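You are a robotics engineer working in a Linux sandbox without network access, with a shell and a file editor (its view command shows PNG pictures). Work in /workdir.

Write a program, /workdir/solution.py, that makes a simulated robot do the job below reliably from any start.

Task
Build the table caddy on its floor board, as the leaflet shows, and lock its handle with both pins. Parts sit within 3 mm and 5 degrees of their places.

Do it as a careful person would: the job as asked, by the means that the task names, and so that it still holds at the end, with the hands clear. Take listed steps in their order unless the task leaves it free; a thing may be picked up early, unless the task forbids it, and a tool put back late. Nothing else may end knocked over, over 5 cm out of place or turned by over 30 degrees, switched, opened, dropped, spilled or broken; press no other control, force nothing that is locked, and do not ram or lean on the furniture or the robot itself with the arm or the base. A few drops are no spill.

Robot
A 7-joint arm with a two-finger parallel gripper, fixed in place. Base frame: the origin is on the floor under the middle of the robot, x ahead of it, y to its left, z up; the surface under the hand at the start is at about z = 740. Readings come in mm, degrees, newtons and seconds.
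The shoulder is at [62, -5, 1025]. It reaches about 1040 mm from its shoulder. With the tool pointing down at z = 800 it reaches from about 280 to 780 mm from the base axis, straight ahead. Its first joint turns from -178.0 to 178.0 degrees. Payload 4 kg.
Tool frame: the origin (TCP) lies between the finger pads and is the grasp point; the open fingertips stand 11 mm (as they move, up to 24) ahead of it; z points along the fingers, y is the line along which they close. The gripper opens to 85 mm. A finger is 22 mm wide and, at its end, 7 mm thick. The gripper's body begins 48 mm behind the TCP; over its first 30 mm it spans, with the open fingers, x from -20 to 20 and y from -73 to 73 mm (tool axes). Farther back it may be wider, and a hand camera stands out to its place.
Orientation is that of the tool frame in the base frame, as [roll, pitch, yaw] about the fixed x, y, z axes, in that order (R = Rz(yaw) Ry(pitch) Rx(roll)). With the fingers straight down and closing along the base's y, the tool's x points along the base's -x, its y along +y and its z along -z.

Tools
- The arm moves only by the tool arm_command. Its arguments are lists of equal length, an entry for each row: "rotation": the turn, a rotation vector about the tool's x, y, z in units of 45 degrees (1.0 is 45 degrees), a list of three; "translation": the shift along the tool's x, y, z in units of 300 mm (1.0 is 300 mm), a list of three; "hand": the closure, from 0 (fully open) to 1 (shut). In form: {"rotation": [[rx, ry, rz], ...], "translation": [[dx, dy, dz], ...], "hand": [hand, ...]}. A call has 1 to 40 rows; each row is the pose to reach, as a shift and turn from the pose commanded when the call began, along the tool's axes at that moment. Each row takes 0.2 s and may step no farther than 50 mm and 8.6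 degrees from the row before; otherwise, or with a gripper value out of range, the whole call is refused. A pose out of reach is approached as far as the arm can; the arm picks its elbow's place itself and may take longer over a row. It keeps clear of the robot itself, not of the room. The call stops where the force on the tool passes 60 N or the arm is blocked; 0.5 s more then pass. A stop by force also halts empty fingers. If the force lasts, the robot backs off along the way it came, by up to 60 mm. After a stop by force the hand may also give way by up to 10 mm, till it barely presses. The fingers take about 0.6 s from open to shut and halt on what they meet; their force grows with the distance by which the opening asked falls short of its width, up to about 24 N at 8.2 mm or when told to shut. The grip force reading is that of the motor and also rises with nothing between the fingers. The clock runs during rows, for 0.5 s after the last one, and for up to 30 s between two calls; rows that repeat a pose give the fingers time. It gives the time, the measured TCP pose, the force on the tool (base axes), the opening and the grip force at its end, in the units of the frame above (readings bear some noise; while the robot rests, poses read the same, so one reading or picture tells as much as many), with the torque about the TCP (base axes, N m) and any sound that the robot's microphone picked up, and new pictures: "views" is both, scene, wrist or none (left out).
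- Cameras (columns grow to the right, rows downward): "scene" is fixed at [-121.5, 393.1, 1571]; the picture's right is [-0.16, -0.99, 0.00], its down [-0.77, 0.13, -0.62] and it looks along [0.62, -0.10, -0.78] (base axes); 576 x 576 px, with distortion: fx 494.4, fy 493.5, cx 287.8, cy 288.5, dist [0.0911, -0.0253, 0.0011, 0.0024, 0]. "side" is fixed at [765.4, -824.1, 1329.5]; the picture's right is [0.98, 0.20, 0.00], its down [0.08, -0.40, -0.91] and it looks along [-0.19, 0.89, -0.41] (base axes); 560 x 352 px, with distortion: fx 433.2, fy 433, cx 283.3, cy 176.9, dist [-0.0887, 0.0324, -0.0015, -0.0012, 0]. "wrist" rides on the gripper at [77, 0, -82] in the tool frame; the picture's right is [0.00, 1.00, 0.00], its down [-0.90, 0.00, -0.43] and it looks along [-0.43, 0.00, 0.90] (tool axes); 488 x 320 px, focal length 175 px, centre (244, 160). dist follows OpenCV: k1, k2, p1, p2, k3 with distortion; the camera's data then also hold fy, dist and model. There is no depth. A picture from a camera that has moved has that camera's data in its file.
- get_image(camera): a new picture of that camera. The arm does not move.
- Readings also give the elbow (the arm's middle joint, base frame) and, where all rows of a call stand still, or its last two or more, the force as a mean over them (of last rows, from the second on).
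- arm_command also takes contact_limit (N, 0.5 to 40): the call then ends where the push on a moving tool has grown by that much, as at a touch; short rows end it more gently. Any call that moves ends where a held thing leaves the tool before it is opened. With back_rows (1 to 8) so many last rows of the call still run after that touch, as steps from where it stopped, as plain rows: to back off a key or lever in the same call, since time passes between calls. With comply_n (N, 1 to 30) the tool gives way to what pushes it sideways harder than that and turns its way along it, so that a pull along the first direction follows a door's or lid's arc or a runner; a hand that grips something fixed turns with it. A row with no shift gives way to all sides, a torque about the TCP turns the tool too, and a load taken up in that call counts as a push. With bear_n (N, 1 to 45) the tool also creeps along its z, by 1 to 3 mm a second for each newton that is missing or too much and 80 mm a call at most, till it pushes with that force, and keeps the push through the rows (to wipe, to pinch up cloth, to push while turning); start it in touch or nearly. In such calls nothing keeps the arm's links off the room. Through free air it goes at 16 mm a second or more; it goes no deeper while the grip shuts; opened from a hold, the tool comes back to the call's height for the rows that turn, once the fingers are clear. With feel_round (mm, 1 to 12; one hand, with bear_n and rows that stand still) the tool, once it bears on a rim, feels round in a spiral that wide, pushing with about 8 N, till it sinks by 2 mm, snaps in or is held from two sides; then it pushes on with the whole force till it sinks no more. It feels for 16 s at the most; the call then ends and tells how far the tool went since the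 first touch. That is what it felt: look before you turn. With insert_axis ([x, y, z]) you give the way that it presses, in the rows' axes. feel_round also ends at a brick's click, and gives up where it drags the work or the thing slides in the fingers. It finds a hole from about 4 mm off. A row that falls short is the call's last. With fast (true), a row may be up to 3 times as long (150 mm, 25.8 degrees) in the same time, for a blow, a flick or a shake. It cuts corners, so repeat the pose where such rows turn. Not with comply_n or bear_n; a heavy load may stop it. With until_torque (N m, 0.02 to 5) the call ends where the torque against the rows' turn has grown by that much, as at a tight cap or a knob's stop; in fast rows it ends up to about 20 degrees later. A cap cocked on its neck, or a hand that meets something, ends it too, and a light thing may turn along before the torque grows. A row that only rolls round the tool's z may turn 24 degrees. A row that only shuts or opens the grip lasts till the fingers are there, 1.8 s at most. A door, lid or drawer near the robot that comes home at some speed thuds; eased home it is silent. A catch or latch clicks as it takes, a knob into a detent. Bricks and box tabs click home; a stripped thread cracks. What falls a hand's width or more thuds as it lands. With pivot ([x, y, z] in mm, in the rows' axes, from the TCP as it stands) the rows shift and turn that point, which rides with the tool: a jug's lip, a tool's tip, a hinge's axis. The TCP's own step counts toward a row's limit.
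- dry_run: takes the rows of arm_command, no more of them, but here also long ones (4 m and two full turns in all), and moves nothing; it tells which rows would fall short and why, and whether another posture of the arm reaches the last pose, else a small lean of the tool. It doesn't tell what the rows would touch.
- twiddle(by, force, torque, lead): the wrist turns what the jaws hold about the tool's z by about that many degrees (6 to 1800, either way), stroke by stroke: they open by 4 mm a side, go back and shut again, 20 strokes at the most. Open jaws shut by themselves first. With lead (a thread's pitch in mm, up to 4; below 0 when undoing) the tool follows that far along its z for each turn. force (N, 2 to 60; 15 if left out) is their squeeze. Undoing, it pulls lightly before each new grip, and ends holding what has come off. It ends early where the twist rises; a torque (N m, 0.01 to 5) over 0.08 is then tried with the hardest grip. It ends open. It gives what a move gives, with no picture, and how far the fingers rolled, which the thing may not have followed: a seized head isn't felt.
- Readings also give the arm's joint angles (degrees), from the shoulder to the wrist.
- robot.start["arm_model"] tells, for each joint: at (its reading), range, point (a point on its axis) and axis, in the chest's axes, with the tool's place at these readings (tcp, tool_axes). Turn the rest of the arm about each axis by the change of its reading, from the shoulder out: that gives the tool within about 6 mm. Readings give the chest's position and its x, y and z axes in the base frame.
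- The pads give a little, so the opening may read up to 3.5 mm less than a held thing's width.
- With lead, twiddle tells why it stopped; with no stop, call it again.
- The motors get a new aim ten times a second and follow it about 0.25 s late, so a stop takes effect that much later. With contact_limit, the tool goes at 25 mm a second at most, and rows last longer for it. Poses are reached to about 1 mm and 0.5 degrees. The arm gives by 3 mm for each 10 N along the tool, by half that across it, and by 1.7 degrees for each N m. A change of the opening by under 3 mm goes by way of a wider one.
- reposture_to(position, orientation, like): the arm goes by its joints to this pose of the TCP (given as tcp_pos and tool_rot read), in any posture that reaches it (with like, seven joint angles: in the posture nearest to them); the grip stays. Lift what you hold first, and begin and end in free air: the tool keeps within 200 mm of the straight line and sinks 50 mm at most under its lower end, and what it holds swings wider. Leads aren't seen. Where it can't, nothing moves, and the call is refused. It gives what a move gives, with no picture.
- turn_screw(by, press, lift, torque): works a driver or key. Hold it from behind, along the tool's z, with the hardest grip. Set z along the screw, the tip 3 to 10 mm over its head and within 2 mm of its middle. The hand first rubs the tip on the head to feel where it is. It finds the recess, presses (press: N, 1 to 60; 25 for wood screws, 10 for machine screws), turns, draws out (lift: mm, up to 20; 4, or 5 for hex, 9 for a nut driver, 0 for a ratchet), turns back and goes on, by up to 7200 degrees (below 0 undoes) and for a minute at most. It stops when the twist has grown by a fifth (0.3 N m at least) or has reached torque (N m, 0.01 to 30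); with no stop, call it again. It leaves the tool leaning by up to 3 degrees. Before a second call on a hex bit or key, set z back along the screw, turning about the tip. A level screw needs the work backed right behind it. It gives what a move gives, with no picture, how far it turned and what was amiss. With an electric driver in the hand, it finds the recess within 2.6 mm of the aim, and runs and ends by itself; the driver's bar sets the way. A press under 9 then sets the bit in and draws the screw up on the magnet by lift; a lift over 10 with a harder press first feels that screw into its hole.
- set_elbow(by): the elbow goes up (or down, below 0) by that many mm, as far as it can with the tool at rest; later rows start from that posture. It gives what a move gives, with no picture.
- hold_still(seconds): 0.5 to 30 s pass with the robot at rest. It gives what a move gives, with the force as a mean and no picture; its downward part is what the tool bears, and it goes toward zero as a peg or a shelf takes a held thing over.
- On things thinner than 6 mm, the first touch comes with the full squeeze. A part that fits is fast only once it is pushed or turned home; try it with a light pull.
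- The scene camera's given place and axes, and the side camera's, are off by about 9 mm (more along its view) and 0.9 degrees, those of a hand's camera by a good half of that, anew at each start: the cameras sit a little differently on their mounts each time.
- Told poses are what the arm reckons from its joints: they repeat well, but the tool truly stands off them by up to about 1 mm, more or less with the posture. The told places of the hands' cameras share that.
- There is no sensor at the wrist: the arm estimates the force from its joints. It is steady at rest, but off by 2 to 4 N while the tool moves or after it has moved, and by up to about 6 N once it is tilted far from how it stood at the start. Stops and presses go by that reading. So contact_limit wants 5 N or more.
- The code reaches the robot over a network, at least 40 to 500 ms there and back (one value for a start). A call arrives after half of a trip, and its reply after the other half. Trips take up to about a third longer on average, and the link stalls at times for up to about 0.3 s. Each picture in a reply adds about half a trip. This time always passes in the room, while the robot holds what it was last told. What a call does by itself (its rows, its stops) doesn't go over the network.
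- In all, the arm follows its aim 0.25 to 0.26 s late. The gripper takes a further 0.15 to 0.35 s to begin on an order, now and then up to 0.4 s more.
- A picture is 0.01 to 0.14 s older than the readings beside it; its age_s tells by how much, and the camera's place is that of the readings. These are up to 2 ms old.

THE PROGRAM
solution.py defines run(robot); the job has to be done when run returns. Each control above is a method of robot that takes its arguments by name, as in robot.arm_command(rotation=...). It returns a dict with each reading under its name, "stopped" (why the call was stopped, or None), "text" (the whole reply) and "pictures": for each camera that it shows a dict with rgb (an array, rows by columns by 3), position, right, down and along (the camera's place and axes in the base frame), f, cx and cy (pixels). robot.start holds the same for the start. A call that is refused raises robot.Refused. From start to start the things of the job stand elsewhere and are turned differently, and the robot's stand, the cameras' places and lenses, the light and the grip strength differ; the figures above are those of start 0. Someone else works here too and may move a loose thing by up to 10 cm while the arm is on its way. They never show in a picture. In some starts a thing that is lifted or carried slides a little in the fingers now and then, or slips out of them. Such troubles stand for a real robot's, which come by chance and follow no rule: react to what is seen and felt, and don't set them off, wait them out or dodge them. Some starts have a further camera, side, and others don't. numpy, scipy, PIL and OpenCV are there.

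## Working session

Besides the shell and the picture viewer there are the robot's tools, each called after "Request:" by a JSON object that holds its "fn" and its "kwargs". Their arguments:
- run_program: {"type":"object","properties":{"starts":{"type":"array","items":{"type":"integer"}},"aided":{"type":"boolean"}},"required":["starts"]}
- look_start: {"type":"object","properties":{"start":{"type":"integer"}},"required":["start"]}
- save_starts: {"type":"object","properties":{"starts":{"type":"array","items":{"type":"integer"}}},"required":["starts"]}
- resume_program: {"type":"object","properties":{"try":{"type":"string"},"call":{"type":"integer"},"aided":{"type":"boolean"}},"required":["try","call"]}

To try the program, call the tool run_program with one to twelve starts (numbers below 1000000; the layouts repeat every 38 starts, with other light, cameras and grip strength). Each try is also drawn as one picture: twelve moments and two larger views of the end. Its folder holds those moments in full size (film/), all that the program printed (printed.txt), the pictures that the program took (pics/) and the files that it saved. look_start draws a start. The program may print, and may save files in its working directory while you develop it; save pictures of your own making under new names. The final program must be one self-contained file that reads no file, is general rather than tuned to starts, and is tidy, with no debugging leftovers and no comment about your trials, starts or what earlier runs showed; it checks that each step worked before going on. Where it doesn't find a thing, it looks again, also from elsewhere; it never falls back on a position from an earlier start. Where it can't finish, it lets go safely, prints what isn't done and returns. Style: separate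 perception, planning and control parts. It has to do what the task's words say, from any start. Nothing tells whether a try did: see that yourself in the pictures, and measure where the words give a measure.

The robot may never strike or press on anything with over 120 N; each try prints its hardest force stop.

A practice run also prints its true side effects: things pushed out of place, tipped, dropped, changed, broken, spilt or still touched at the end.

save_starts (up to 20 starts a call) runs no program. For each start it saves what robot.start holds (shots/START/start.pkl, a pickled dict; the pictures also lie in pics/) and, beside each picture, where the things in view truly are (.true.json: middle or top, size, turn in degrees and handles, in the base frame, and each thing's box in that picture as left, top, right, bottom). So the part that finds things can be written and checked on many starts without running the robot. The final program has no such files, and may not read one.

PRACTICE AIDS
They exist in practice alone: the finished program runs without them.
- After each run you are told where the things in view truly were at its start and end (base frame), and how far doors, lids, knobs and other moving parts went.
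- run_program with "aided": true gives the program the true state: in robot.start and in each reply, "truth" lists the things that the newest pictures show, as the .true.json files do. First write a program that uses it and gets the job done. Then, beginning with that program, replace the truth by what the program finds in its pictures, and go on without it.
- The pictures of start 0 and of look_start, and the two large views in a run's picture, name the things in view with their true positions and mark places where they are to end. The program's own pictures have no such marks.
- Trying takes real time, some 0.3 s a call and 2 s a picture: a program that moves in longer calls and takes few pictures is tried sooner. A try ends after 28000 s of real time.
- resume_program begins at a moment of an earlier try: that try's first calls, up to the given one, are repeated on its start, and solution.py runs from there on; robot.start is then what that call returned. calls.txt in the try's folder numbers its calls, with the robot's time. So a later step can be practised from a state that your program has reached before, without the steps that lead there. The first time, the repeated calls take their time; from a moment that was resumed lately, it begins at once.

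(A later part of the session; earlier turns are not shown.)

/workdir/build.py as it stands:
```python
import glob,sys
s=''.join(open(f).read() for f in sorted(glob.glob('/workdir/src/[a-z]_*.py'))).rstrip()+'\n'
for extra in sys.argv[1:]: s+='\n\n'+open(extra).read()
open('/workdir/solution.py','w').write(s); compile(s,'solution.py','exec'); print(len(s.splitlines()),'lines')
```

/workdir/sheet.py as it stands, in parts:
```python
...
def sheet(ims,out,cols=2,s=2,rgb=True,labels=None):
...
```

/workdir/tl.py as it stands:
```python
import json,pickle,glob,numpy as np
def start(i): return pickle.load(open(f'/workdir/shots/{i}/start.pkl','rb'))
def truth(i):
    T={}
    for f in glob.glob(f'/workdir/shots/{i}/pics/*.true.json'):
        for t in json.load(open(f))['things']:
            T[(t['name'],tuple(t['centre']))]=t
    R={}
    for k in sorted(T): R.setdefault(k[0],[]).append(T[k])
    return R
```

```bash
cd /workdir; python summ.py 028 150 | head -80; cat x_drop.py
```

```text
324  e. e~10. s<thud'>[115:side rail 2] s. s. d<thud'>[219:divider] d>N d[271:divider] d>N. d. hE hE[442:floor board] hE p. p. h  cpu 133.
325 R e<thud'>[47:end board 2] e. e. sH~10x18. s. d. h<thud'>[274:handle bar]R hE h[401:handle bar jams in its] hE h p. p.  cpu 82.2
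326  e~10. e~10. s<thud'>[118:side rail 2] s>N. s>eH~10.[204:side rail 2] sH~10. s. d. hE hE h p<thud'>[529:pin 1] p.[592:no way to bring pin 1][616:no wa  cpu 311.
327 R e. e. s~10. s. d<thud'>[180:divider] d>e. d. hE hE p<thud'>[400:pin 1] p>N p>N. p>e. p. p.  cpu 131.
328 R e. e. s. s. d<thud'>[176:divider] d>e. d. hE hE p. p.  cpu 73.1
329 R e. e. s<thud'>[107:side rail 1] s>e~10.[165:side rail 1] s. s~10. d. h<thud'>[295:handle bar] hE~10 hE h p. p.  cpu 88.6
330  e<thud'><thud'>[46:end board 1]  cpu 84.9
331 R e. eH~10x3x2 s[127:side rail 1] s>N~10[166:side rail 1 has slid t]>N~10. s[196:arm did not get throug] sHx16. s~10Hx18Hx18Hx18. d~10Hx17~10~10. hE h  cpu 89.3
332  e<thud'>[47:end board 2] e~10. e[115:end board 1] e. s. s~10. d. hE hE p<thud'>[430:pin 2] p>N p. px24x23.  cpu 106.
333  e. e. s<thud'>[107:side rail 2] s. s~10. d. h[250:handle bar] hE hE h p<thud'>[437:pin 1] p>e. p. p<thud'>[538:pin 2] p>N. p>e[605:pin 2] p>N p>e. p.  cpu 200.
_F={}
_init=Job.__init__
def _finit(s,robot):
    _init(s,robot); rnd=_F['rnd']=np.random.default_rng(int(np.asarray(robot.start['pictures']['scene']['rgb']).sum()))
    shapes=[RAIL,DIVIDER,END_BOARD,PIN,BAR]
    _F['drop']=[shapes[i] for i in rnd.choice(5,2,replace=False,p=[.25,.22,.25,.18,.1])]
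    _F['stale']=-1; _F['takes']=0; _F['when']=int(rnd.integers(2)); _F['bar']=False
    _p('FAULTS',[_NAMES[x] for x in _F['drop']],_F['stale'],_F['when'],_F['bar'])
Job.__init__=_finit
def _stale(s,body):
    rnd=_F['rnd']; others=Boxes.join(b.boxes() for b in s.scene.things() if body not in b.lineage() and b.shape.wood!='board' and s.scene.hand not in b.lineage())
    for _ in range(50):
        d=turn(Z*rnd.uniform(0,360))@X*rnd.uniform(50,100); F=pose(body.pose[:3,3]+d,turn(Z*rnd.uniform(-15,15))@body.pose[:3,:3])
        if body.shape.boxes.moved(F).clearance(others)>5 and np.linalg.norm(F[:2,3])<700: break
    body.put(F); _p('STALE',body.name,d)
_fetch=Job.fetch
def _ffetch(s,parts,goals):
    if not s.held:
        if _F['takes']==_F['stale'] and _F['when']==0: _F['stale']=-1; _stale(s,s.scene.floor)
        if _F['bar'] and parts[0] is s.scene.bar: _F['bar']=False; _stale(s,s.scene.bar)
    r=_fetch(s,parts,goals)
    if _F['takes']==_F['stale']: _F['stale']=-1; _stale(s,s.scene.floor)
    _F['takes']+=1
    return r
Job.fetch=_ffetch
_hover=Worker.hover
def _fhover(s,station):
    if s.held.shape in _F['drop']:
        _F['drop'].remove(s.held.shape); arm=s.arm
        path=s.planner.route(arm.pose,s.hovering(station),round(arm.width),s.held,arm.joints[6])
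        if path is not None:
            k=int(_F['rnd'].integers(2,max(3,int(0.7*len(path))))); follow=arm.follow
            def f(p,**o):
                arm.follow=follow; follow(p[:k]); _p('DROP',s.held.name,s.held.middle()); arm.closure=0.6; follow([arm.pose]*3); arm.closure=1.0
                return follow(np.concatenate([[arm.pose]*4,p[k:]]))
            arm.follow=f
    return _hover(s,station)
Worker.hover=_fhover
```

```bash
cd /workdir; cp -r src src_v9; python build.py; grep -c "_F\[" solution.py; tail -12 solution.py
```

```text
2601 lines
0
            self.travel(self.lookout(self.arm.pose[:3, 3], LOOKOUT_Z, 0))


def run(robot):
    job = Job(robot)
    try:
        job.survey()
        job.build()
        print("The caddy is built and its handle is locked with both pins.")
    except (GiveUp, Trouble) as reason:
        job.stand_down()
        print(f"Stopped: {reason}. Not fitted: {', '.join(STEPS[shape] for shape in job.undone()) or 'nothing'}.")
```

Request:
{"fn": "run_program", "kwargs": {"starts": [500,501,502,503,504,505,506,507,508,509,510,511]}}

```text
start 500: the program ran to its end; ended at 440 s after 230 calls; force stops 0; side effects: caddy end on the floor; picture: runs/029_start500/film.png
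truly, at the start (base frame, mm): caddy floor middle [443.0, 392.0, 748.0], turned -178.0 degrees; end board middle [293.0, 716.0, 845.0], turned 55.0 degrees; side rail middle [684.0, 245.0, 767.0], turned 46.0 degrees; end board middle [346.0, 679.0, 845.0], turned 55.0 degrees; side rail middle [726.0, 204.0, 767.0], turned 46.0 degrees; short divider middle [242.0, 593.0, 767.0], turned -35.0 degrees; handle bar middle [591.0, 262.0, 757.0], turned 29.0 degrees; locking pin middle [338.0, 555.0, 779.0], turned -35.0 degrees; locking pin middle [384.0, 621.0, 779.0], turned -35.0 degrees; parts board middle [673.0, 255.0, 750.0], turned -44.0 degrees
truly, at the end (base frame, mm): caddy floor middle [439.0, 390.0, 748.0], turned -178.0 degrees; end board middle [388.0, 376.0, 847.0], turned -90.0 degrees; side rail middle [471.0, 417.0, 792.0], turned 180.0 degrees; end board middle [418.0, -92.0, 46.0], turned -125.0 degrees; side rail middle [471.0, 334.0, 792.0], turned -180.0 degrees; short divider middle [242.0, 593.0, 767.0], turned -35.0 degrees; handle bar middle [592.0, 262.0, 757.0], turned 29.0 degrees; locking pin middle [338.0, 555.0, 779.0], turned -35.0 degrees; locking pin middle [384.0, 621.0, 779.0], turned -35.0 degrees; caddy leaflet middle [740.0, 552.0, 873.0], turned -43.0 degrees; parts board middle [673.0, 255.0, 750.0], turned -44.0 degrees; parts board middle [315.0, 645.0, 757.0], turned -35.0 degrees
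Stopped: the floor board is nowhere to be seen. Not fitted: both side rails, the divider, the handle bar, both pins.

start 501: the program ran to its end; ended at 688 s after 425 calls; force stops 0; side effects: none; picture: runs/029_start501/film.png
truly, at the start (base frame, mm): caddy floor middle [425.0, 328.0, 748.0], turned 13.0 degrees; end board middle [222.0, 632.0, 845.0], turned 36.0 degrees; side rail middle [675.0, 132.0, 767.0], turned 49.0 degrees; end board middle [261.0, 580.0, 845.0], turned 36.0 degrees; side rail middle [718.0, 94.0, 767.0], turned 49.0 degrees; short divider middle [136.0, 531.0, 767.0], turned -54.0 degrees; handle bar middle [698.0, 221.0, 757.0], turned 41.0 degrees; locking pin middle [215.0, 465.0, 779.0], turned -54.0 degrees; locking pin middle [280.0, 513.0, 779.0], turned -54.0 degrees; parts board middle [663.0, 142.0, 750.0], turned -41.0 degrees
truly, at the end (base frame, mm): caddy floor middle [426.0, 328.0, 748.0], turned 13.0 degrees; end board middle [519.0, 350.0, 834.0], turned 103.0 degrees; side rail middle [436.0, 287.0, 798.0], turned 13.0 degrees; end board middle [334.0, 306.0, 834.0], turned 103.0 degrees; side rail middle [416.0, 368.0, 798.0], turned 14.0 degrees; short divider middle [426.0, 328.0, 798.0], turned 104.0 degrees; handle bar middle [426.0, 328.0, 901.0], turned 13.0 degrees; locking pin middle [529.0, 352.0, 913.0], turned -167.0 degrees; locking pin middle [323.0, 304.0, 913.0], turned -167.0 degrees; caddy leaflet middle [584.0, 575.0, 873.0], turned -45.0 degrees; parts board middle [663.0, 142.0, 750.0], turned -41.0 degrees; parts board middle [222.0, 557.0, 757.0], turned -54.0 degrees
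The caddy is built and its handle is locked with both pins.

start 502: the program ran to its end; ended at 704 s after 475 calls; force stops 0; side effects: none; picture: runs/029_start502/film.png
truly, at the start (base frame, mm): caddy floor middle [372.0, 345.0, 748.0], turned 73.0 degrees; end board middle [208.0, 650.0, 845.0], turned 50.0 degrees; side rail middle [649.0, 146.0, 767.0], turned 41.0 degrees; end board middle [259.0, 609.0, 845.0], turned 50.0 degrees; side rail middle [687.0, 103.0, 767.0], turned 41.0 degrees; short divider middle [149.0, 531.0, 767.0], turned -40.0 degrees; handle bar middle [529.0, 152.0, 757.0], turned -157.0 degrees; locking pin middle [242.0, 487.0, 779.0], turned -40.0 degrees; locking pin middle [293.0, 548.0, 779.0], turned -40.0 degrees; parts board middle [639.0, 158.0, 750.0], turned -49.0 degrees
truly, at the end (base frame, mm): caddy floor middle [371.0, 346.0, 748.0], turned 72.0 degrees; end board middle [401.0, 437.0, 834.0], turned -18.0 degrees; side rail middle [411.0, 333.0, 798.0], turned 72.0 degrees; end board middle [342.0, 256.0, 834.0], turned 162.0 degrees; side rail middle [331.0, 359.0, 798.0], turned 72.0 degrees; short divider middle [371.0, 346.0, 798.0], turned 162.0 degrees; handle bar middle [372.0, 347.0, 901.0], turned -108.0 degrees; locking pin middle [339.0, 247.0, 913.0], turned -108.0 degrees; locking pin middle [404.0, 448.0, 913.0], turned 72.0 degrees; caddy leaflet middle [632.0, 550.0, 873.0], turned -48.0 degrees; parts board middle [226.0, 578.0, 757.0], turned -40.0 degrees; parts board middle [640.0, 157.0, 750.0], turned -48.0 degrees
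The caddy is built and its handle is locked with both pins.

start 503: the program ran to its end; ended at 636 s after 485 calls; force stops 0; side effects: none; picture: runs/029_start503/film.png
truly, at the start (base frame, mm): caddy floor middle [433.0, 339.0, 748.0], turned 89.0 degrees; end board middle [212.0, 612.0, 845.0], turned 47.0 degrees; side rail middle [630.0, 100.0, 767.0], turned 42.0 degrees; end board middle [259.0, 568.0, 845.0], turned 47.0 degrees; side rail middle [668.0, 57.0, 767.0], turned 42.0 degrees; short divider middle [145.0, 497.0, 767.0], turned -43.0 degrees; handle bar middle [546.0, 164.0, 757.0], turned -153.0 degrees; locking pin middle [235.0, 447.0, 779.0], turned -43.0 degrees; locking pin middle [289.0, 505.0, 779.0], turned -43.0 degrees; parts board middle [225.0, 538.0, 757.0], turned -43.0 degrees
truly, at the end (base frame, mm): caddy floor middle [434.0, 346.0, 748.0], turned 89.0 degrees; end board middle [435.0, 441.0, 834.0], turned 179.0 degrees; side rail middle [476.0, 345.0, 798.0], turned -91.0 degrees; end board middle [432.0, 250.0, 834.0], turned 179.0 degrees; side rail middle [392.0, 346.0, 798.0], turned 89.0 degrees; short divider middle [434.0, 345.0, 798.0], turned 179.0 degrees; handle bar middle [434.0, 345.0, 901.0], turned -91.0 degrees; locking pin middle [435.0, 450.0, 913.0], turned -91.0 degrees; locking pin middle [432.0, 239.0, 913.0], turned -91.0 degrees; caddy leaflet middle [632.0, 532.0, 873.0], turned -42.0 degrees; parts board middle [225.0, 538.0, 757.0], turned -43.0 degrees; parts board middle [620.0, 112.0, 750.0], turned -48.0 degrees
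The caddy is built and its handle is locked with both pins.

start 504: the program ran to its end; ended at 664 s after 439 calls; force stops 0; side effects: none; picture: runs/029_start504/film.png
truly, at the start (base frame, mm): caddy floor middle [314.0, 431.0, 748.0], turned 27.0 degrees; end board middle [135.0, 651.0, 845.0], turned 43.0 degrees; side rail middle [510.0, 161.0, 767.0], turned 33.0 degrees; end board middle [179.0, 603.0, 845.0], turned 43.0 degrees; side rail middle [542.0, 113.0, 767.0], turned 33.0 degrees; short divider middle [60.0, 541.0, 767.0], turned -47.0 degrees; handle bar middle [481.0, 282.0, 757.0], turned -161.0 degrees; locking pin middle [146.0, 484.0, 779.0], turned -47.0 degrees; locking pin middle [205.0, 539.0, 779.0], turned -47.0 degrees; parts board middle [502.0, 174.0, 750.0], turned -57.0 degrees
truly, at the end (base frame, mm): caddy floor middle [314.0, 431.0, 748.0], turned 27.0 degrees; end board middle [399.0, 474.0, 834.0], turned -63.0 degrees; side rail middle [334.0, 393.0, 798.0], turned 27.0 degrees; end board middle [230.0, 387.0, 834.0], turned 117.0 degrees; side rail middle [295.0, 468.0, 798.0], turned 27.0 degrees; short divider middle [315.0, 431.0, 798.0], turned 117.0 degrees; handle bar middle [315.0, 431.0, 901.0], turned -153.0 degrees; locking pin middle [221.0, 383.0, 913.0], turned 27.0 degrees; locking pin middle [409.0, 479.0, 913.0], turned 27.0 degrees; caddy leaflet middle [566.0, 558.0, 873.0], turned -47.0 degrees; parts board middle [143.0, 577.0, 757.0], turned -47.0 degrees; parts board middle [502.0, 174.0, 750.0], turned -57.0 degrees
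The caddy is built and its handle is locked with both pins.

start 505: the program ran to its end; ended at 659 s after 396 calls; force stops 0; side effects: none; picture: runs/029_start505/film.png
truly, at the start (base frame, mm): caddy floor middle [406.0, 357.0, 748.0], turned -99.0 degrees; end board middle [255.0, 709.0, 845.0], turned 31.0 degrees; side rail middle [679.0, 192.0, 767.0], turned 45.0 degrees; end board middle [289.0, 653.0, 845.0], turned 31.0 degrees; side rail middle [720.0, 151.0, 767.0], turned 45.0 degrees; short divider middle [160.0, 616.0, 767.0], turned -59.0 degrees; handle bar middle [603.0, 272.0, 757.0], turned -126.0 degrees; locking pin middle [233.0, 543.0, 779.0], turned -59.0 degrees; locking pin middle [302.0, 585.0, 779.0], turned -59.0 degrees; parts board middle [668.0, 203.0, 750.0], turned -45.0 degrees
truly, at the end (base frame, mm): caddy floor middle [407.0, 361.0, 748.0], turned -99.0 degrees; end board middle [422.0, 455.0, 834.0], turned -9.0 degrees; side rail middle [449.0, 354.0, 798.0], turned 81.0 degrees; end board middle [392.0, 267.0, 834.0], turned -9.0 degrees; side rail middle [366.0, 367.0, 798.0], turned 81.0 degrees; short divider middle [407.0, 360.0, 798.0], turned 171.0 degrees; handle bar middle [407.0, 360.0, 901.0], turned 81.0 degrees; locking pin middle [423.0, 465.0, 913.0], turned 81.0 degrees; locking pin middle [391.0, 256.0, 913.0], turned -99.0 degrees; caddy leaflet middle [648.0, 620.0, 873.0], turned -45.0 degrees; parts board middle [668.0, 203.0, 750.0], turned -46.0 degrees; parts board middle [248.0, 634.0, 757.0], turned -59.0 degrees
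The caddy is built and its handle is locked with both pins.

start 506: the program ran to its end; ended at 1397 s after 933 calls; force stops 0; side effects: none; picture: runs/029_start506/film.png
truly, at the start (base frame, mm): caddy floor middle [394.0, 233.0, 748.0], turned 116.0 degrees; end board middle [266.0, 593.0, 845.0], turned 45.0 degrees; side rail middle [669.0, 107.0, 767.0], turned 42.0 degrees; end board middle [311.0, 546.0, 845.0], turned 45.0 degrees; side rail middle [707.0, 63.0, 767.0], turned 42.0 degrees; short divider middle [194.0, 480.0, 767.0], turned -45.0 degrees; handle bar middle [617.0, 264.0, 755.0], turned 104.0 degrees; locking pin middle [282.0, 426.0, 779.0], turned -45.0 degrees; locking pin middle [339.0, 483.0, 779.0], turned -45.0 degrees
truly, at the end (base frame, mm): caddy floor middle [394.0, 233.0, 748.0], turned 116.0 degrees; end board middle [353.0, 318.0, 834.0], turned 26.0 degrees; side rail middle [432.0, 251.0, 798.0], turned 116.0 degrees; end board middle [436.0, 147.0, 834.0], turned 26.0 degrees; side rail middle [357.0, 214.0, 798.0], turned -64.0 degrees; short divider middle [394.0, 233.0, 798.0], turned -154.0 degrees; handle bar middle [620.0, -1.0, 757.0], turned 135.0 degrees; locking pin middle [282.0, 426.0, 779.0], turned -45.0 degrees; locking pin middle [339.0, 483.0, 779.0], turned -45.0 degrees; parts board middle [659.0, 118.0, 750.0], turned -48.0 degrees
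Stopped: the floor board is not where it was. Not fitted: the handle bar, both pins.

start 507: the program ran to its end; ended at 763 s after 460 calls; force stops 0; side effects: none; picture: runs/029_start507/film.png
truly, at the start (base frame, mm): caddy floor middle [249.0, 382.0, 748.0], turned -154.0 degrees; end board middle [84.0, 711.0, 845.0], turned 48.0 degrees; side rail middle [492.0, 186.0, 767.0], turned 43.0 degrees; end board middle [132.0, 667.0, 845.0], turned 48.0 degrees; side rail middle [532.0, 144.0, 767.0], turned 43.0 degrees; short divider middle [18.0, 595.0, 767.0], turned -42.0 degrees; handle bar middle [359.0, 284.0, 748.0], turned 42.0 degrees; locking pin middle [109.0, 546.0, 779.0], turned -42.0 degrees; locking pin middle [163.0, 605.0, 779.0], turned -42.0 degrees; parts board middle [482.0, 197.0, 750.0], turned -47.0 degrees; caddy leaflet middle [516.0, 561.0, 873.0], turned -45.0 degrees
truly, at the end (base frame, mm): caddy floor middle [253.0, 384.0, 748.0], turned -154.0 degrees; end board middle [167.0, 342.0, 834.0], turned -64.0 degrees; side rail middle [234.0, 421.0, 798.0], turned -154.0 degrees; end board middle [338.0, 425.0, 834.0], turned -64.0 degrees; side rail middle [271.0, 346.0, 798.0], turned 26.0 degrees; short divider middle [252.0, 383.0, 798.0], turned -64.0 degrees; handle bar middle [253.0, 383.0, 901.0], turned -154.0 degrees; locking pin middle [348.0, 429.0, 913.0], turned 26.0 degrees; locking pin middle [158.0, 337.0, 913.0], turned -154.0 degrees; caddy leaflet middle [516.0, 561.0, 873.0], turned -45.0 degrees; parts board middle [482.0, 197.0, 750.0], turned -47.0 degrees; parts board middle [98.0, 637.0, 757.0], turned -43.0 degrees
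The caddy is built and its handle is locked with both pins.

start 508: the program ran to its end; ended at 681 s after 433 calls; force stops 0; side effects: none; picture: runs/029_start508/film.png
truly, at the start (base frame, mm): caddy floor middle [379.0, 406.0, 748.0], turned 16.0 degrees; end board middle [137.0, 661.0, 845.0], turned 42.0 degrees; side rail middle [572.0, 169.0, 767.0], turned 44.0 degrees; end board middle [181.0, 613.0, 845.0], turned 42.0 degrees; side rail middle [612.0, 127.0, 767.0], turned 44.0 degrees; short divider middle [61.0, 551.0, 767.0], turned -48.0 degrees; handle bar middle [496.0, 212.0, 757.0], turned 50.0 degrees; locking pin middle [147.0, 494.0, 779.0], turned -48.0 degrees; locking pin middle [206.0, 548.0, 779.0], turned -48.0 degrees; parts board middle [561.0, 180.0, 750.0], turned -46.0 degrees
truly, at the end (base frame, mm): caddy floor middle [385.0, 408.0, 748.0], turned 16.0 degrees; end board middle [477.0, 433.0, 834.0], turned -74.0 degrees; side rail middle [397.0, 367.0, 798.0], turned 16.0 degrees; end board middle [294.0, 382.0, 834.0], turned 106.0 degrees; side rail middle [374.0, 448.0, 798.0], turned -164.0 degrees; short divider middle [385.0, 407.0, 798.0], turned 106.0 degrees; handle bar middle [385.0, 407.0, 901.0], turned 16.0 degrees; locking pin middle [487.0, 435.0, 913.0], turned 15.0 degrees; locking pin middle [283.0, 379.0, 913.0], turned -165.0 degrees; caddy leaflet middle [572.0, 629.0, 873.0], turned -44.0 degrees; parts board middle [562.0, 178.0, 750.0], turned -46.0 degrees; parts board middle [144.0, 586.0, 757.0], turned -48.0 degrees
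The caddy is built and its handle is locked with both pins.

start 509: the program ran to its end; ended at 582 s after 419 calls; force stops 0; side effects: none; picture: runs/029_start509/film.png
truly, at the start (base frame, mm): caddy floor middle [498.0, 484.0, 748.0], turned 38.0 degrees; end board middle [220.0, 752.0, 845.0], turned 29.0 degrees; side rail middle [638.0, 281.0, 767.0], turned 39.0 degrees; end board middle [251.0, 695.0, 845.0], turned 29.0 degrees; side rail middle [675.0, 236.0, 767.0], turned 39.0 degrees; short divider middle [120.0, 664.0, 767.0], turned -61.0 degrees; handle bar middle [554.0, 308.0, 757.0], turned -164.0 degrees; locking pin middle [190.0, 588.0, 779.0], turned -61.0 degrees; locking pin middle [260.0, 626.0, 779.0], turned -61.0 degrees; parts board middle [209.0, 678.0, 757.0], turned -61.0 degrees
truly, at the end (base frame, mm): caddy floor middle [498.0, 484.0, 748.0], turned 38.0 degrees; end board middle [573.0, 542.0, 834.0], turned -52.0 degrees; side rail middle [473.0, 517.0, 798.0], turned 38.0 degrees; end board middle [423.0, 425.0, 834.0], turned 128.0 degrees; side rail middle [524.0, 450.0, 798.0], turned 38.0 degrees; short divider middle [498.0, 484.0, 798.0], turned -52.0 degrees; handle bar middle [498.0, 483.0, 901.0], turned -142.0 degrees; locking pin middle [415.0, 418.0, 913.0], turned -142.0 degrees; locking pin middle [582.0, 548.0, 913.0], turned -143.0 degrees; caddy leaflet middle [639.0, 689.0, 873.0], turned -44.0 degrees; parts board middle [628.0, 292.0, 750.0], turned -51.0 degrees
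The caddy is built and its handle is locked with both pins.

start 510: the program ran to its end; ended at 660 s after 439 calls; force stops 0; side effects: none; picture: runs/029_start510/film.png
truly, at the start (base frame, mm): caddy floor middle [381.0, 508.0, 748.0], turned -111.0 degrees; end board middle [198.0, 804.0, 845.0], turned 42.0 degrees; side rail middle [618.0, 348.0, 767.0], turned 41.0 degrees; end board middle [241.0, 755.0, 845.0], turned 42.0 degrees; side rail middle [656.0, 305.0, 767.0], turned 41.0 degrees; short divider middle [121.0, 695.0, 767.0], turned -48.0 degrees; handle bar middle [533.0, 377.0, 757.0], turned -129.0 degrees; locking pin middle [206.0, 637.0, 779.0], turned -48.0 degrees; locking pin middle [266.0, 690.0, 779.0], turned -48.0 degrees; parts board middle [204.0, 729.0, 757.0], turned -48.0 degrees
truly, at the end (base frame, mm): caddy floor middle [381.0, 508.0, 748.0], turned -111.0 degrees; end board middle [414.0, 596.0, 834.0], turned -21.0 degrees; side rail middle [420.0, 493.0, 798.0], turned 69.0 degrees; end board middle [346.0, 419.0, 834.0], turned -21.0 degrees; side rail middle [341.0, 523.0, 798.0], turned 69.0 degrees; short divider middle [380.0, 508.0, 798.0], turned 159.0 degrees; handle bar middle [380.0, 507.0, 901.0], turned -111.0 degrees; locking pin middle [343.0, 409.0, 913.0], turned -111.0 degrees; locking pin middle [418.0, 606.0, 913.0], turned -111.0 degrees; parts board middle [608.0, 360.0, 750.0], turned -49.0 degrees; parts board middle [204.0, 729.0, 757.0], turned -48.0 degrees; caddy leaflet middle [563.0, 824.0, 873.0], turned -48.0 degrees
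The caddy is built and its handle is locked with both pins.

start 511: the program ran to its end; ended at 547 s after 332 calls; force stops 0; side effects: none; picture: runs/029_start511/film.png
truly, at the start (base frame, mm): caddy floor middle [498.0, 384.0, 748.0], turned 68.0 degrees; end board middle [258.0, 694.0, 845.0], turned 35.0 degrees; side rail middle [633.0, 167.0, 767.0], turned 48.0 degrees; end board middle [295.0, 640.0, 845.0], turned 35.0 degrees; side rail middle [676.0, 128.0, 767.0], turned 48.0 degrees; short divider middle [168.0, 595.0, 767.0], turned -55.0 degrees; handle bar middle [361.0, 279.0, 748.0], turned -52.0 degrees; locking pin middle [245.0, 527.0, 779.0], turned -55.0 degrees; locking pin middle [311.0, 573.0, 779.0], turned -55.0 degrees; parts board middle [622.0, 177.0, 750.0], turned -42.0 degrees
truly, at the end (base frame, mm): caddy floor middle [499.0, 388.0, 748.0], turned 68.0 degrees; end board middle [535.0, 476.0, 834.0], turned -21.0 degrees; side rail middle [460.0, 403.0, 798.0], turned 68.0 degrees; end board middle [465.0, 299.0, 834.0], turned -21.0 degrees; side rail middle [539.0, 372.0, 798.0], turned -112.0 degrees; short divider middle [499.0, 388.0, 798.0], turned -21.0 degrees; handle bar middle [500.0, 388.0, 901.0], turned 68.0 degrees; locking pin middle [245.0, 527.0, 779.0], turned -55.0 degrees; locking pin middle [340.0, 392.0, 744.0], turned -121.0 degrees; caddy leaflet middle [671.0, 595.0, 873.0], turned -46.0 degrees; parts board middle [254.0, 619.0, 757.0], turned -55.0 degrees
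Stopped: the pin 2 is nowhere to be seen. Not fitted: both pins.
```

View /workdir/runs/029_start500/film.png

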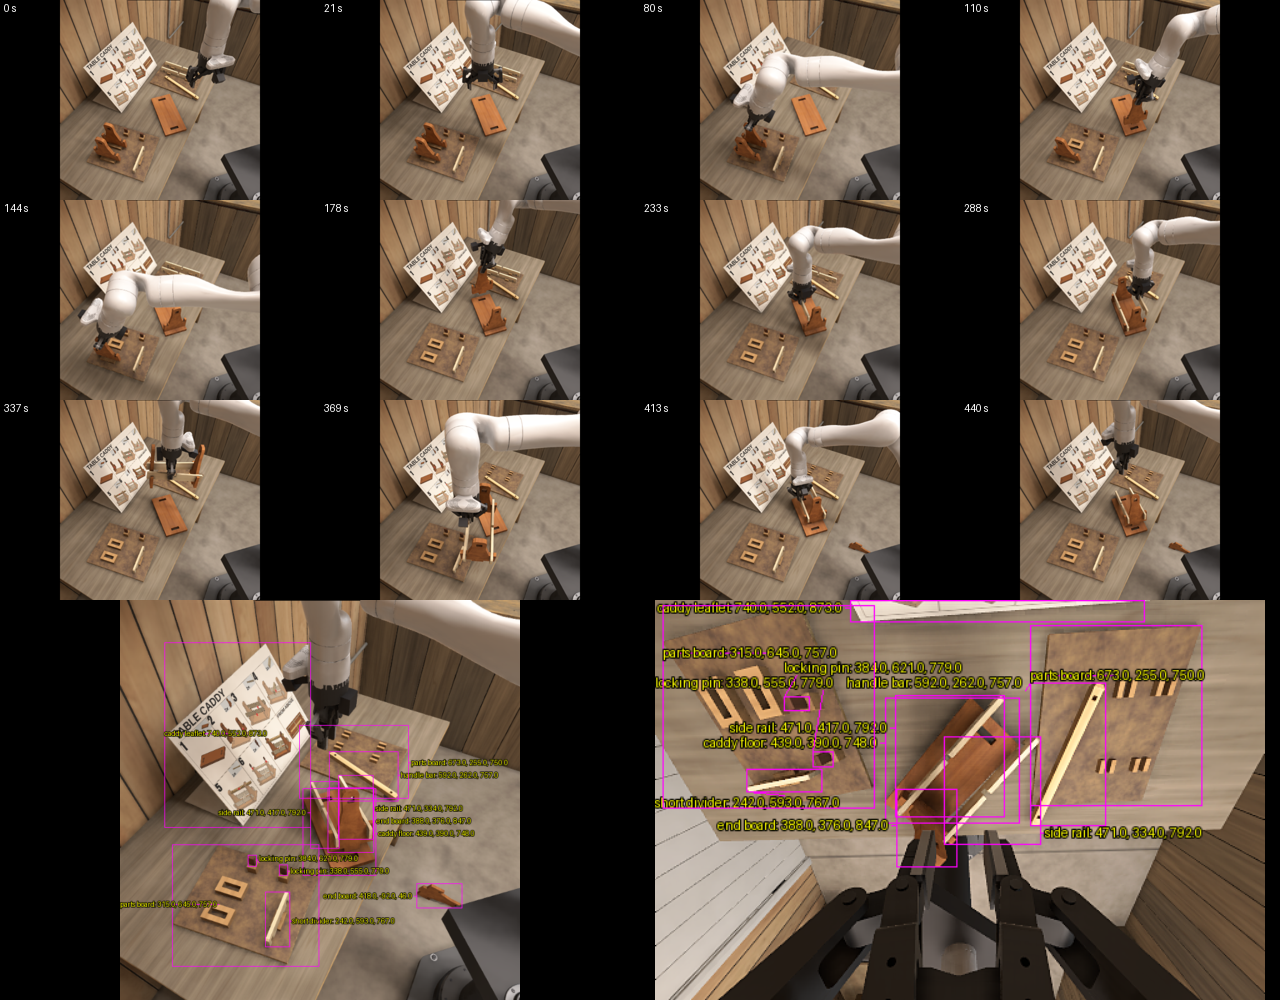

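```bash
cd /workdir; ls runs/029_start500 | head; cut -c1-170 runs/029_start500/calls.txt | sed -n 1,130p
```

```text
calls.txt
film
film.png
pics
printed.txt
solution.py
1 1.8 s arm_command
2 4.2 s arm_command
3 5.7 s hold_still
4 6.1 s get_image
5 6.8 s get_image
6 7.4 s get_image
7 11.4 s arm_command
8 12.8 s hold_still
9 13.2 s get_image
10 13.9 s get_image
11 14.5 s get_image
12 19.5 s arm_command
13 21.0 s hold_still
14 21.4 s get_image
15 22.1 s get_image
16 22.7 s get_image
17 44.3 s arm_command
18 46.4 s set_elbow
19 47.9 s hold_still
20 48.3 s get_image
21 53.2 s arm_command
22 54.7 s hold_still
23 55.1 s get_image
24 59.3 s arm_command
25 60.7 s hold_still
26 61.1 s get_image
27 65.3 s arm_command
28 67.5 s set_elbow
29 69.0 s hold_still
30 69.5 s get_image
31 73.7 s arm_command
32 80.1 s arm_command
33 81.5 s hold_still
34 82.0 s get_image
35 82.6 s get_image
36 84.4 s arm_command
37 87.8 s arm_command
38 89.6 s arm_command
39 91.2 s arm_command
40 92.7 s arm_command
41 94.6 s arm_command
42 97.4 s arm_command
43 102.6 s arm_command
44 104.0 s hold_still
45 104.7 s get_image
46 105.3 s get_image
47 107.6 s arm_command
48 109.1 s hold_still
49 109.5 s get_image
50 110.2 s get_image
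51 112.3 s arm_command
52 113.7 s hold_still
53 114.3 s get_image
54 115.0 s get_image
55 118.4 s arm_command
56 119.9 s hold_still
57 120.3 s get_image
58 120.9 s get_image
59 122.8 s arm_command
60 124.3 s arm_command
61 125.9 s arm_command
62 127.4 s arm_command
63 130.0 s arm_command
64 131.9 s arm_command
65 134.2 s arm_command
66 135.7 s hold_still
67 136.1 s get_image
68 136.8 s get_image
69 138.7 s arm_command
70 142.9 s arm_command
71 144.3 s hold_still
72 144.7 s get_image
73 145.3 s get_image
74 147.2 s arm_command
75 150.5 s arm_command
76 152.3 s arm_command
77 153.8 s arm_command
78 155.4 s arm_command
79 157.5 s arm_command
80 160.3 s arm_command
81 166.3 s arm_command
82 167.7 s hold_still
83 168.2 s get_image
84 168.8 s get_image
85 171.1 s arm_command
86 172.5 s hold_still
87 172.9 s get_image
88 173.6 s get_image
89 175.4 s arm_command
90 176.9 s hold_still
91 177.3 s get_image
92 178.0 s get_image
93 181.4 s arm_command
94 182.8 s hold_still
95 183.3 s get_image
96 184.0 s get_image
97 185.8 s arm_command
98 187.3 s arm_command
99 188.9 s arm_command
100 190.4 s arm_command
101 192.8 s arm_command
102 195.1 s arm_command
103 197.4 s arm_command
104 198.9 s hold_still
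105 199.3 s get_image
106 200.0 s get_image
107 203.0 s arm_command
108 207.0 s arm_command
109 208.4 s hold_still
110 208.9 s get_image
111 209.5 s get_image
112 211.3 s arm_command
113 213.9 s arm_command
114 215.6 s arm_command
115 217.1 s arm_command
116 218.6 s arm_command
117 220.8 s arm_command
118 223.5 s arm_command
119 231.8 s arm_command
120 233.3 s hold_still
121 233.8 s get_image
122 234.4 s get_image
123 237.9 s arm_command
124 239.3 s hold_still
125 239.7 s get_image
126 240.4 s get_image
127 242.2 s arm_command
128 243.8 s arm_command
129 245.3 s arm_command
130 246.9 s arm_command
```

```bash
cd /workdir; cut -c1-170 runs/029_start500/calls.txt | sed -n 140,232p | paste - - - ; ls runs/029_start500/pics | grep png | tr '\n' ' '; cat sheet.py
```

```text
140 267.2 s arm_command	141 268.7 s hold_still	142 269.1 s get_image
143 269.7 s get_image	144 271.5 s arm_command	145 274.0 s arm_command
146 275.8 s arm_command	147 277.3 s arm_command	148 278.9 s arm_command
149 280.9 s arm_command	150 283.6 s arm_command	151 287.8 s arm_command
152 289.2 s hold_still	153 289.7 s get_image	154 290.4 s get_image
155 293.8 s arm_command	156 295.4 s hold_still	157 295.8 s get_image
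158 296.5 s get_image	159 298.3 s arm_command	160 299.9 s arm_command
161 301.4 s arm_command	162 302.9 s arm_command	163 305.2 s arm_command
164 307.1 s arm_command	165 308.5 s hold_still	166 308.9 s get_image
167 309.6 s get_image	168 311.6 s arm_command	169 314.0 s arm_command
170 316.5 s arm_command	171 319.6 s arm_command	172 321.1 s hold_still
173 321.5 s get_image	174 322.2 s get_image	175 325.8 s arm_command
176 327.3 s hold_still	177 327.7 s get_image	178 328.4 s get_image
179 329.0 s get_image	180 333.2 s arm_command	181 335.3 s set_elbow
182 336.7 s hold_still	183 337.2 s get_image	184 337.9 s get_image
185 338.7 s get_image	186 346.4 s arm_command	187 348.7 s arm_command
188 350.2 s hold_still	189 350.6 s get_image	190 351.4 s get_image
191 352.0 s get_image	192 357.0 s arm_command	193 358.4 s hold_still
194 358.9 s get_image	195 359.5 s get_image	196 360.2 s get_image
197 367.1 s arm_command	198 368.5 s hold_still	199 369.0 s get_image
200 369.6 s get_image	201 370.3 s get_image	202 378.8 s arm_command
203 380.3 s hold_still	204 380.8 s get_image	205 381.4 s get_image
206 382.1 s get_image	207 392.0 s arm_command	208 393.4 s hold_still
209 393.9 s get_image	210 394.6 s get_image	211 395.4 s get_image
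212 404.5 s arm_command	213 407.8 s arm_command	214 410.0 s set_elbow
215 411.5 s hold_still	216 412.0 s get_image	217 412.6 s get_image
218 416.3 s arm_command	219 417.7 s hold_still	220 418.1 s get_image
221 418.8 s get_image	222 421.5 s arm_command	223 423.3 s arm_command
224 426.7 s arm_command	225 428.6 s arm_command	226 431.2 s arm_command
227 432.6 s hold_still	228 433.1 s get_image	229 433.7 s get_image
230 439.3 s arm_command		
000_scene.png 000_side.png 000_wrist.png 005_scene.png 006_wrist.png 007_side.png 011_scene.png 012_wrist.png 013_side.png 017_scene.png 018_wrist.png 019_side.png 024_wrist.png 028_wrist.png 032_wrist.png 037_wrist.png 043_wrist.png 044_scene.png 057_wrist.png 058_scene.png 061_wrist.png 062_scene.png 065_wrist.png 066_scene.png 069_wrist.png 070_scene.png 081_wrist.png 082_scene.png 087_wrist.png 088_scene.png 100_wrist.png 101_scene.png 104_wrist.png 105_scene.png 108_wrist.png 109_scene.png 112_wrist.png 113_scene.png 123_wrist.png 124_scene.png 128_wrist.png 129_scene.png 141_wrist.png 142_scene.png 145_wrist.png 146_scene.png 158_wrist.png 159_scene.png 163_wrist.png 164_scene.png 175_wrist.png 176_scene.png 179_wrist.png 180_scene.png 188_wrist.png 189_scene.png 195_wrist.png 196_scene.png 199_scene.png 200_wrist.png 201_side.png 205_scene.png 206_wrist.png 207_side.png 211_scene.png 212_wrist.png 213_side.png 216_scene.png 217_wrist.png 218_side.png 221_scene.png 222_wrist.png 223_side.png 226_scene.png 227_wrist.png 228_side.png 231_scene.png 232_wrist.png 233_side.png 238_wrist.png 239_scene.png 242_wrist.png 243_scene.png 250_wrist.png 251_scene.png import cv2,numpy as np
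def sheet(ims,out,cols=2,s=2,rgb=True,labels=None):
    L=[]
    for k,im in enumerate(ims):
        im=np.ascontiguousarray(im[...,::-1] if rgb else im)
        if s!=1: im=cv2.resize(im,None,fx=s,fy=s,interpolation=cv2.INTER_CUBIC if s>1 else cv2.INTER_AREA)
        cv2.putText(im,str(labels[k] if labels else k),(4,18),0,0.6,(0,255,255),2); L.append(im)
    H=max(i.shape[0] for i in L); W=max(i.shape[1] for i in L)
    L=[cv2.copyMakeBorder(i,0,H-i.shape[0],0,W-i.shape[1],0) for i in L]
    while len(L)%cols: L.append(L[0]*0)
    cv2.imwrite(out,np.vstack([np.hstack(L[r:r+cols]) for r in range(0,len(L),cols)]))
```

```bash
cd /workdir; cat x_debug.py; cat dev.py; cat summ.py
```

```text
import pickle, time, traceback, sys
np.set_printoptions(suppress=True,precision=2,linewidth=200)
_LOG=open('log.txt','w'); _D={'n':0,'truth':None,'t':0,'calls':0,'pics':0}
def _p(*a): print(f"[{_D['calls']:3d} {_D['t']:5.0f}]",*a,file=_LOG,flush=True)
def _p6(T): return np.r_[T[:3,3],turn_vector(T[:3,:3])]
class _Robot:
    def __init__(s,r): s.r=r; s.start=r.start; s.Refused=r.Refused
    def __getattr__(s,k):
        f=getattr(s.r,k)
        def g(**kw):
            rep=f(**kw); _D['calls']+=1; _D['t']=rep.get('time',_D['t']) or _D['t']
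            if rep.get('truth'): _D['truth']=rep['truth']
            if k!='get_image':
                _D['last']=rep
                snd=[l for l in rep['text'].splitlines() if 'sound' in l.lower() or 'heard' in l.lower() or 'leant' in l]
                if any('leant' in l for l in snd): print('LEANT',_D['calls'],snd)
                if rep.get('stopped') or snd or k=='set_elbow' or (k=='arm_command' and 'contact_limit' in kw): _p('   ',k,len(kw.get('hand',[])),np.array(rep['tcp_pos']),'F',np.array(rep['force']),'w',rep['width'],(rep.get('stopped') or '')[:45],np.array(rep['joint angles']) if k=='set_elbow' else '',snd or '')
            return rep
        return g
_NAMES={END_BOARD:'end board',RAIL:'side rail',DIVIDER:'short divider',BAR:'handle bar',PIN:'locking pin',FLOOR:'caddy floor'}
def _err(b):
    c=[t for t in _D['truth'] or [] if t['name']==_NAMES.get(b.shape)]
    if not c: return ''
    t=min(c,key=lambda t:np.linalg.norm(t['centre']-b.middle())); return f"err {np.round(b.middle()-t['centre'],1)} tilt {t['tilt']}"
def _overlay(views,bodies,scene,tag):
    ims=[]
    for v in views[:3]:
        S=EdgeSamples(v,bodies,solids_of(scene.things())); s=2 if v.name=='wrist' else 4
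        im=cv2.resize(v.rgb,None,fx=s,fy=s,interpolation=cv2.INTER_CUBIC)
        if S.count:
            off,con=S.measure(1.5)
            for p,o,c in zip(S.pixels,off,con):
                q=(p+0.5)*s-0.5; cv2.circle(im,(int(q[0]*16),int(q[1]*16)),12,(0,255,0) if abs(o)<0.7 and c>0.04 else (255,0,255),-1,cv2.LINE_AA,4)
        if v.name!='wrist':
            c=np.clip(v.project(bodies[-1].middle())[0],80,v.size-80).astype(int); im=im[(c[1]-80)*s:(c[1]+80)*s,(c[0]-70)*s:(c[0]+70)*s]
        ims.append(cv2.copyMakeBorder(im,0,max(0,640-im.shape[0]),0,0,0)[:640])
    cv2.imwrite(f"o{_D['calls']:03d}_{tag}.jpg",np.hstack(ims)[...,::-1],[1,88])
def _state(scene):
    B=[scene.hand,scene.grip,scene.floor,scene.leaflet,*scene.kits.values(),*scene.parts.values()]
    return dict(bodies={b.name:(b.local.copy(),b.parent.name if b.parent else None,b in scene.placed) for b in B},anchors={b.name:b.anchor for b in B},mounts={n:m.local.copy() for n,m in scene.mounts.items()},usual=scene.usual)
def _dump(scene,views,tag,extra):
    vs=[dict(name=v.name,png=cv2.imencode('.png',v.rgb)[1],told=v.told,focal=v.focal,centre=v.centre,dist=v.distortion,boxes=(v.robot_boxes.centre,v.robot_boxes.half,v.robot_boxes.axes)) for v in views]
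    pickle.dump(dict(state=_state(scene),views=vs,truth=_D['truth'],extra=extra),open(f"d{_D['calls']:03d}_{tag}.pkl",'wb'))
def _wrap(cls,name,pre=None,post=None):
    f=getattr(cls,name)
    def g(self,*a,**k):
        x=pre(self,*a,**k) if pre else None
        r=f(self,*a,**k)
        if post: post(self,x,r,*a,**k)
        return r
    setattr(cls,name,g)
def _sup(s,views,bodies): return ' '.join(f'{v.name[:2]}{a:.2f}/{n}' for v in views[:3] for a,n in [s.support([v],bodies)])
def _pre_up(s,b,views,*a,**k): _dump(s,views,'up',b.name); return b.pose
def _post_up(s,x,r,b,views,*a,**k):
    _p('follow_up',b.name,r,'moved',_p6(inverse(x)@b.pose),f'barx {s.bar.local[0,3]:.1f}' if s.bar.parent is s.floor else '',_sup(s,views,[b]),_err(b)); _overlay(views,s.family(b.lineage()[-1])[:-1]+[s.family(b.lineage()[-1])[-1]],s,'up')
def _pre_hold(s,b,views,*a,**k): _dump(s,views,'hold',b.name)
def _post_hold(s,x,r,b,views,*a,**k): _p('hold',b.name,r[0],'9.9' if r[1] else '0.0','UNCLEAR'*bool(r[2]),'slid',_p6(s.in_hand(b)@inverse(_D['anchor'])),_sup(s,views,[b]),_err(b)); _overlay(views,[b],s,'hold')
_wrap(Scene,'follow_up',_pre_up,_post_up); _wrap(Scene,'follow_hold',_pre_hold,_post_hold)
_wrap(Scene,'find',lambda s,b,views,*a,**k:_dump(s,views,'find',(b.name,a)) if _D['calls']>40 else None,lambda s,x,r,b,views,*a,**k:_p('find',b.name,r,_p6(b.pose),f'{s.support(views,[b])[0]:.2f}',_err(b)))
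def _desc(s,g,part): return f'{"ROUGH "*g.rough}w{g.width:.0f} tip{np.round(apply(g.tool,Z*fingertip(g.width)))} tilt{np.degrees(np.arccos(min(1,-(part@g.tool)[2,2]))):.0f}'
_wrap(Worker,'take',lambda s,part,g:_p('TAKE',part.name,_desc(s,g,part.pose)),lambda s,x,r,*a:(_D.update(anchor=s.held.anchor),_p('  taken w',s.arm.width,np.array(s.arm.joints))))
_wrap(Worker,'put',lambda s,st:_p('PUT',st.parent and st.parent.name,_p6(st.local),_desc(s,s.grasp,st.pose)))
_wrap(Worker,'enter_hole',lambda s,st:_p('ENTER',_p6(st.local),_desc(s,s.grasp,st.pose)))
_wrap(Worker,'push_home',lambda s,st:_p('HOME',round(s.to_go(st),1)))
_wrap(Worker,'straighten_arm',lambda s:_p('STRAIGHTEN',np.array(s.arm.joints)))
_wrap(Worker,'show_hold',lambda s,st:_p('SHOW'))
_wrap(Worker,'seek',lambda s,b,*a:_p('SEEK',b.name,b.middle()))
_wrap(Worker,'views_around',lambda s,b:_p('EXAMINE',b))
_wrap(Worker,'lay_down',lambda s,st:_p('LAY',_p6(st.pose)))
_wrap(Job,'inspect',lambda s:_p('INSPECT'),lambda s,x,r:_p('  ',{n:np.round(_p6(p.local),1).tolist() for n,p in s.scene.parts.items()}))
_wrap(Worker,'push_in',None,lambda s,x,r,st,*a:_p('  pushed: short',round(s.to_go(st),1),'off',_p6(inverse(st.pose)@s.held.pose),np.array(s.arm.joints)))
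_ti=Trouble.__init__
def _tinit(s,*a): Exception.__init__(s,*a); _p('TROUBLE',*a); _D.setdefault('tr',[]).append(f"{_D['calls']}:{a[0][4:40]}")
Trouble.__init__=_tinit
_run=run
def run(robot):
    t=time.process_time()
    try: _run(_Robot(robot))
    except Exception: _p(traceback.format_exc()); print(traceback.format_exc()[-300:])
    _p('cpu',time.process_time()-t); print('troubles:',len(_D.get('tr',[])),list(dict.fromkeys(_D.get('tr',[])))[:4],'t',_D['t'])
import glob,pickle,sys,time
exec(''.join(open(f).read() for f in sorted(glob.glob('/workdir/src/[a-z]_*.py'))))
from tl import start,truth
from sheet import sheet
np.set_printoptions(suppress=True,precision=2,linewidth=170)
CAM_IN_TOOL=None
def tool_of(r): return pose(r['tcp_pos'],Rotation.from_euler('xyz',r['tool_rot'],degrees=True).as_matrix())
def overlay(view,bodies,everything=None,s=3,crop=None,meas=False):
    im=cv2.resize(view.rgb,None,fx=s,fy=s,interpolation=cv2.INTER_CUBIC)
    S=EdgeSamples(view,bodies,solids_of(everything or bodies))
    if S.count:
        off,con=S.measure(1.5)
        for p,o,c in zip(S.pixels,off,con):
            q=(p+0.5)*s-0.5
            cv2.circle(im,(int(round(q[0]*16)),int(round(q[1]*16))),10,(0,255,0) if abs(o)<0.6 and c>0.04 else (255,0,255),-1,cv2.LINE_AA,4)
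        if crop=='auto':
            lo=np.maximum(S.pixels.min(0)-12,0).astype(int); hi=(S.pixels.max(0)+12).astype(int); crop=(lo[0],lo[1],hi[0],hi[1])
    if crop is not None and crop!='auto': im=im[crop[1]*s:crop[3]*s,crop[0]*s:crop[2]*s]
    return im
def p6(T): return np.r_[T[:3,3],turn_vector(T[:3,:3])]
def true_bodies(i):
    t=truth(i); B={}
    f=t['caddy floor'][0]; B['floor']=Body('floor',FLOOR,flat(*f['centre'][:2],756,f['yaw']))
    e=t['end board']; d=t['short divider'][0]; mid=np.mean([x['centre'] for x in e],0); 
    for yaw in (d['yaw'],d['yaw']+180):
        K=flat(*d['centre'][:2],749,yaw)@flat(30,85,0)
        if np.linalg.norm(apply(K,(-27.5,45,0))[:2]-mid[:2])<30: B['end kit']=Body('end kit',END_KIT,K)
    r=t['side rail']; mid=np.mean([x['centre'] for x in r],0); yaw=wrap(2*(r[0]['yaw']-90+45))/2-45
    B['rail kit']=Body('rail kit',RAIL_KIT,flat(*mid[:2],749,yaw)@flat(-44,0,0))
    for n,(sh,k,loc) in PARTS.items(): B[n]=Body(n,sh,loc.copy(),B[k])
    if 'handle bar' in t:
        b=t['handle bar'][0]; B['bar']=Body('bar',BAR,flat(*b['centre'],b['yaw']))
    return B

def load(path):
    """returns scene, views, dump"""
    d=pickle.load(open(path,'rb')); st=d['state']
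    hand=Body('hand',None); sc=Scene({'pictures':st['mounts']},hand); sc.usual={k:tuple(v) for k,v in st['usual'].items()}
    B={b.name:b for b in [sc.hand,sc.grip,sc.floor,sc.leaflet,*sc.kits.values(),*sc.parts.values()]}
    for n,(loc,par,pl) in st['bodies'].items():
        B[n].local=loc.copy(); B[n].parent=B[par] if par else None
        if pl: sc.placed.add(B[n])
        B[n].anchor=st.get('anchors',{}).get(n,B[n].local)
    for n,m in st['mounts'].items(): sc.mounts[n].local=m.copy()
    views=[]
    for v in d['views']:
        T=v['told']
        pic=dict(rgb=cv2.imdecode(v['png'],1),right=T[:3,0],down=T[:3,1],along=T[:3,2],position=T[:3,3],f=v['focal'][0],fy=v['focal'][1],cx=v['centre'][0]+0.5,cy=v['centre'][1]+0.5,dist=v['dist'])
        views.append(View(v['name'],pic,sc.mounts[v['name']],Boxes(*v['boxes'])))
    sc.B=B
    for v in views:
        if len(sc.usual[v.name])==2: sc.usual[v.name]+=(usual_colour(v)[2],)
    return sc,views,d
def rectify(view,frame,z,xr,yr,s=6):
    xs=np.arange(xr[0],xr[1],1/s); ys=np.arange(yr[1],yr[0],-1/s)
    g=np.stack(np.meshgrid(xs,ys),-1); P=apply(frame,np.dstack([g,np.full(g.shape[:2],z)]))
    px=view.project(P)[0].astype(np.float32)
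    return cv2.remap(view.rgb,px,None,cv2.INTER_CUBIC)
import sys,glob,re
for d in sorted(glob.glob(f'runs/{sys.argv[1]}_start*'),key=lambda d:int(d.split('start')[1])):
    L=open(d+'/log.txt').read().splitlines(); out=[]; cur=None
    for l in L:
        n=l[1:l.find(']')].split()[0] if l.startswith('[') else ''
        if 'TAKE' in l: w=l.split('TAKE')[1].split(); out.append(f' {w[0][0]}')
        elif 'PUT' in l and not re.search('PUT (floor|handle)',l): out.append('>'+l.split('PUT ')[1][0])
        elif 'pushed' in l: s=float(l.split('short')[1].split()[0]); out.append('.' if s<2.5 else f'x{s:.0f}')
        elif 'HOME' in l: out.append('H')
        elif 'STRAIGHTEN' in l: out.append('R')
        elif 'SHOW' in l: out.append('S')
        elif 'ENTER' in l: out.append('E')
        elif 'TROUBLE' in l: out.append(f'[{n}:'+re.sub('the |is not where it was','',l.split('TROUBLE ')[1])[:22].strip()+']')
        elif ' hold ' in l:
            m=re.search(r'(True|False) ([\d.]+) ',l)
            if m and float(m[2])>2.8: out.append(f'~{float(m[2]):.0f}')
            if m and m[1]=='False': out.append('?')
        elif 'heard' in l: out.append('<'+l.split('heard: ')[1][:5]+'>')
        elif 'Traceback' in l: out.append(' CRASH')
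    print(d.split('start')[1],''.join(out)[:int(sys.argv[2]) if len(sys.argv)>2 else 330],L[-1].split(']')[-1][:9])
```

```bash
cd /workdir; cat > pv.py <<'E'
import sys,cv2,numpy as np
from sheet import sheet
d=sys.argv[1]; names=sys.argv[4:]
ims=[cv2.imread(f'runs/{d}/pics/{n}.png') for n in names]
sheet(ims,'v/a.png',cols=int(sys.argv[2]),s=float(sys.argv[3]),rgb=False,labels=names)
E
python pv.py 029_start500 2 1.6 175_wrist 179_wrist 188_wrist 195_wrist 200_wrist 206_wrist; cat runs/029_start500/pics/188_wrist.json; echo; cat runs/029_start500/pics/179_wrist.json;echo; cat runs/029_start500/pics/195_wrist.json
```

```text
{"position": [502.5, 351.9, 912.3], "right": [0.0278, -0.9997, -0.0011], "down": [-0.9006, -0.0255, 0.4339], "along": [-0.4338, -0.0111, -0.901], "f": 174.6, "cx": 244.0, "cy": 160.0, "age_s": 0.031}
{"position": [502.6, 351.4, 936.5], "right": [0.0261, -0.9996, 0.0014], "down": [-0.9023, -0.023, 0.4304], "along": [-0.4302, -0.0125, -0.9026], "f": 174.6, "cx": 244.0, "cy": 160.0, "age_s": 0.037}
{"position": [496.2, 351.1, 992.0], "right": [0.0279, -0.9997, 0.001], "down": [-0.9256, -0.0254, 0.3778], "along": [-0.3776, -0.0114, -0.9259], "f": 174.6, "cx": 244.0, "cy": 160.0, "age_s": 0.026}
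```

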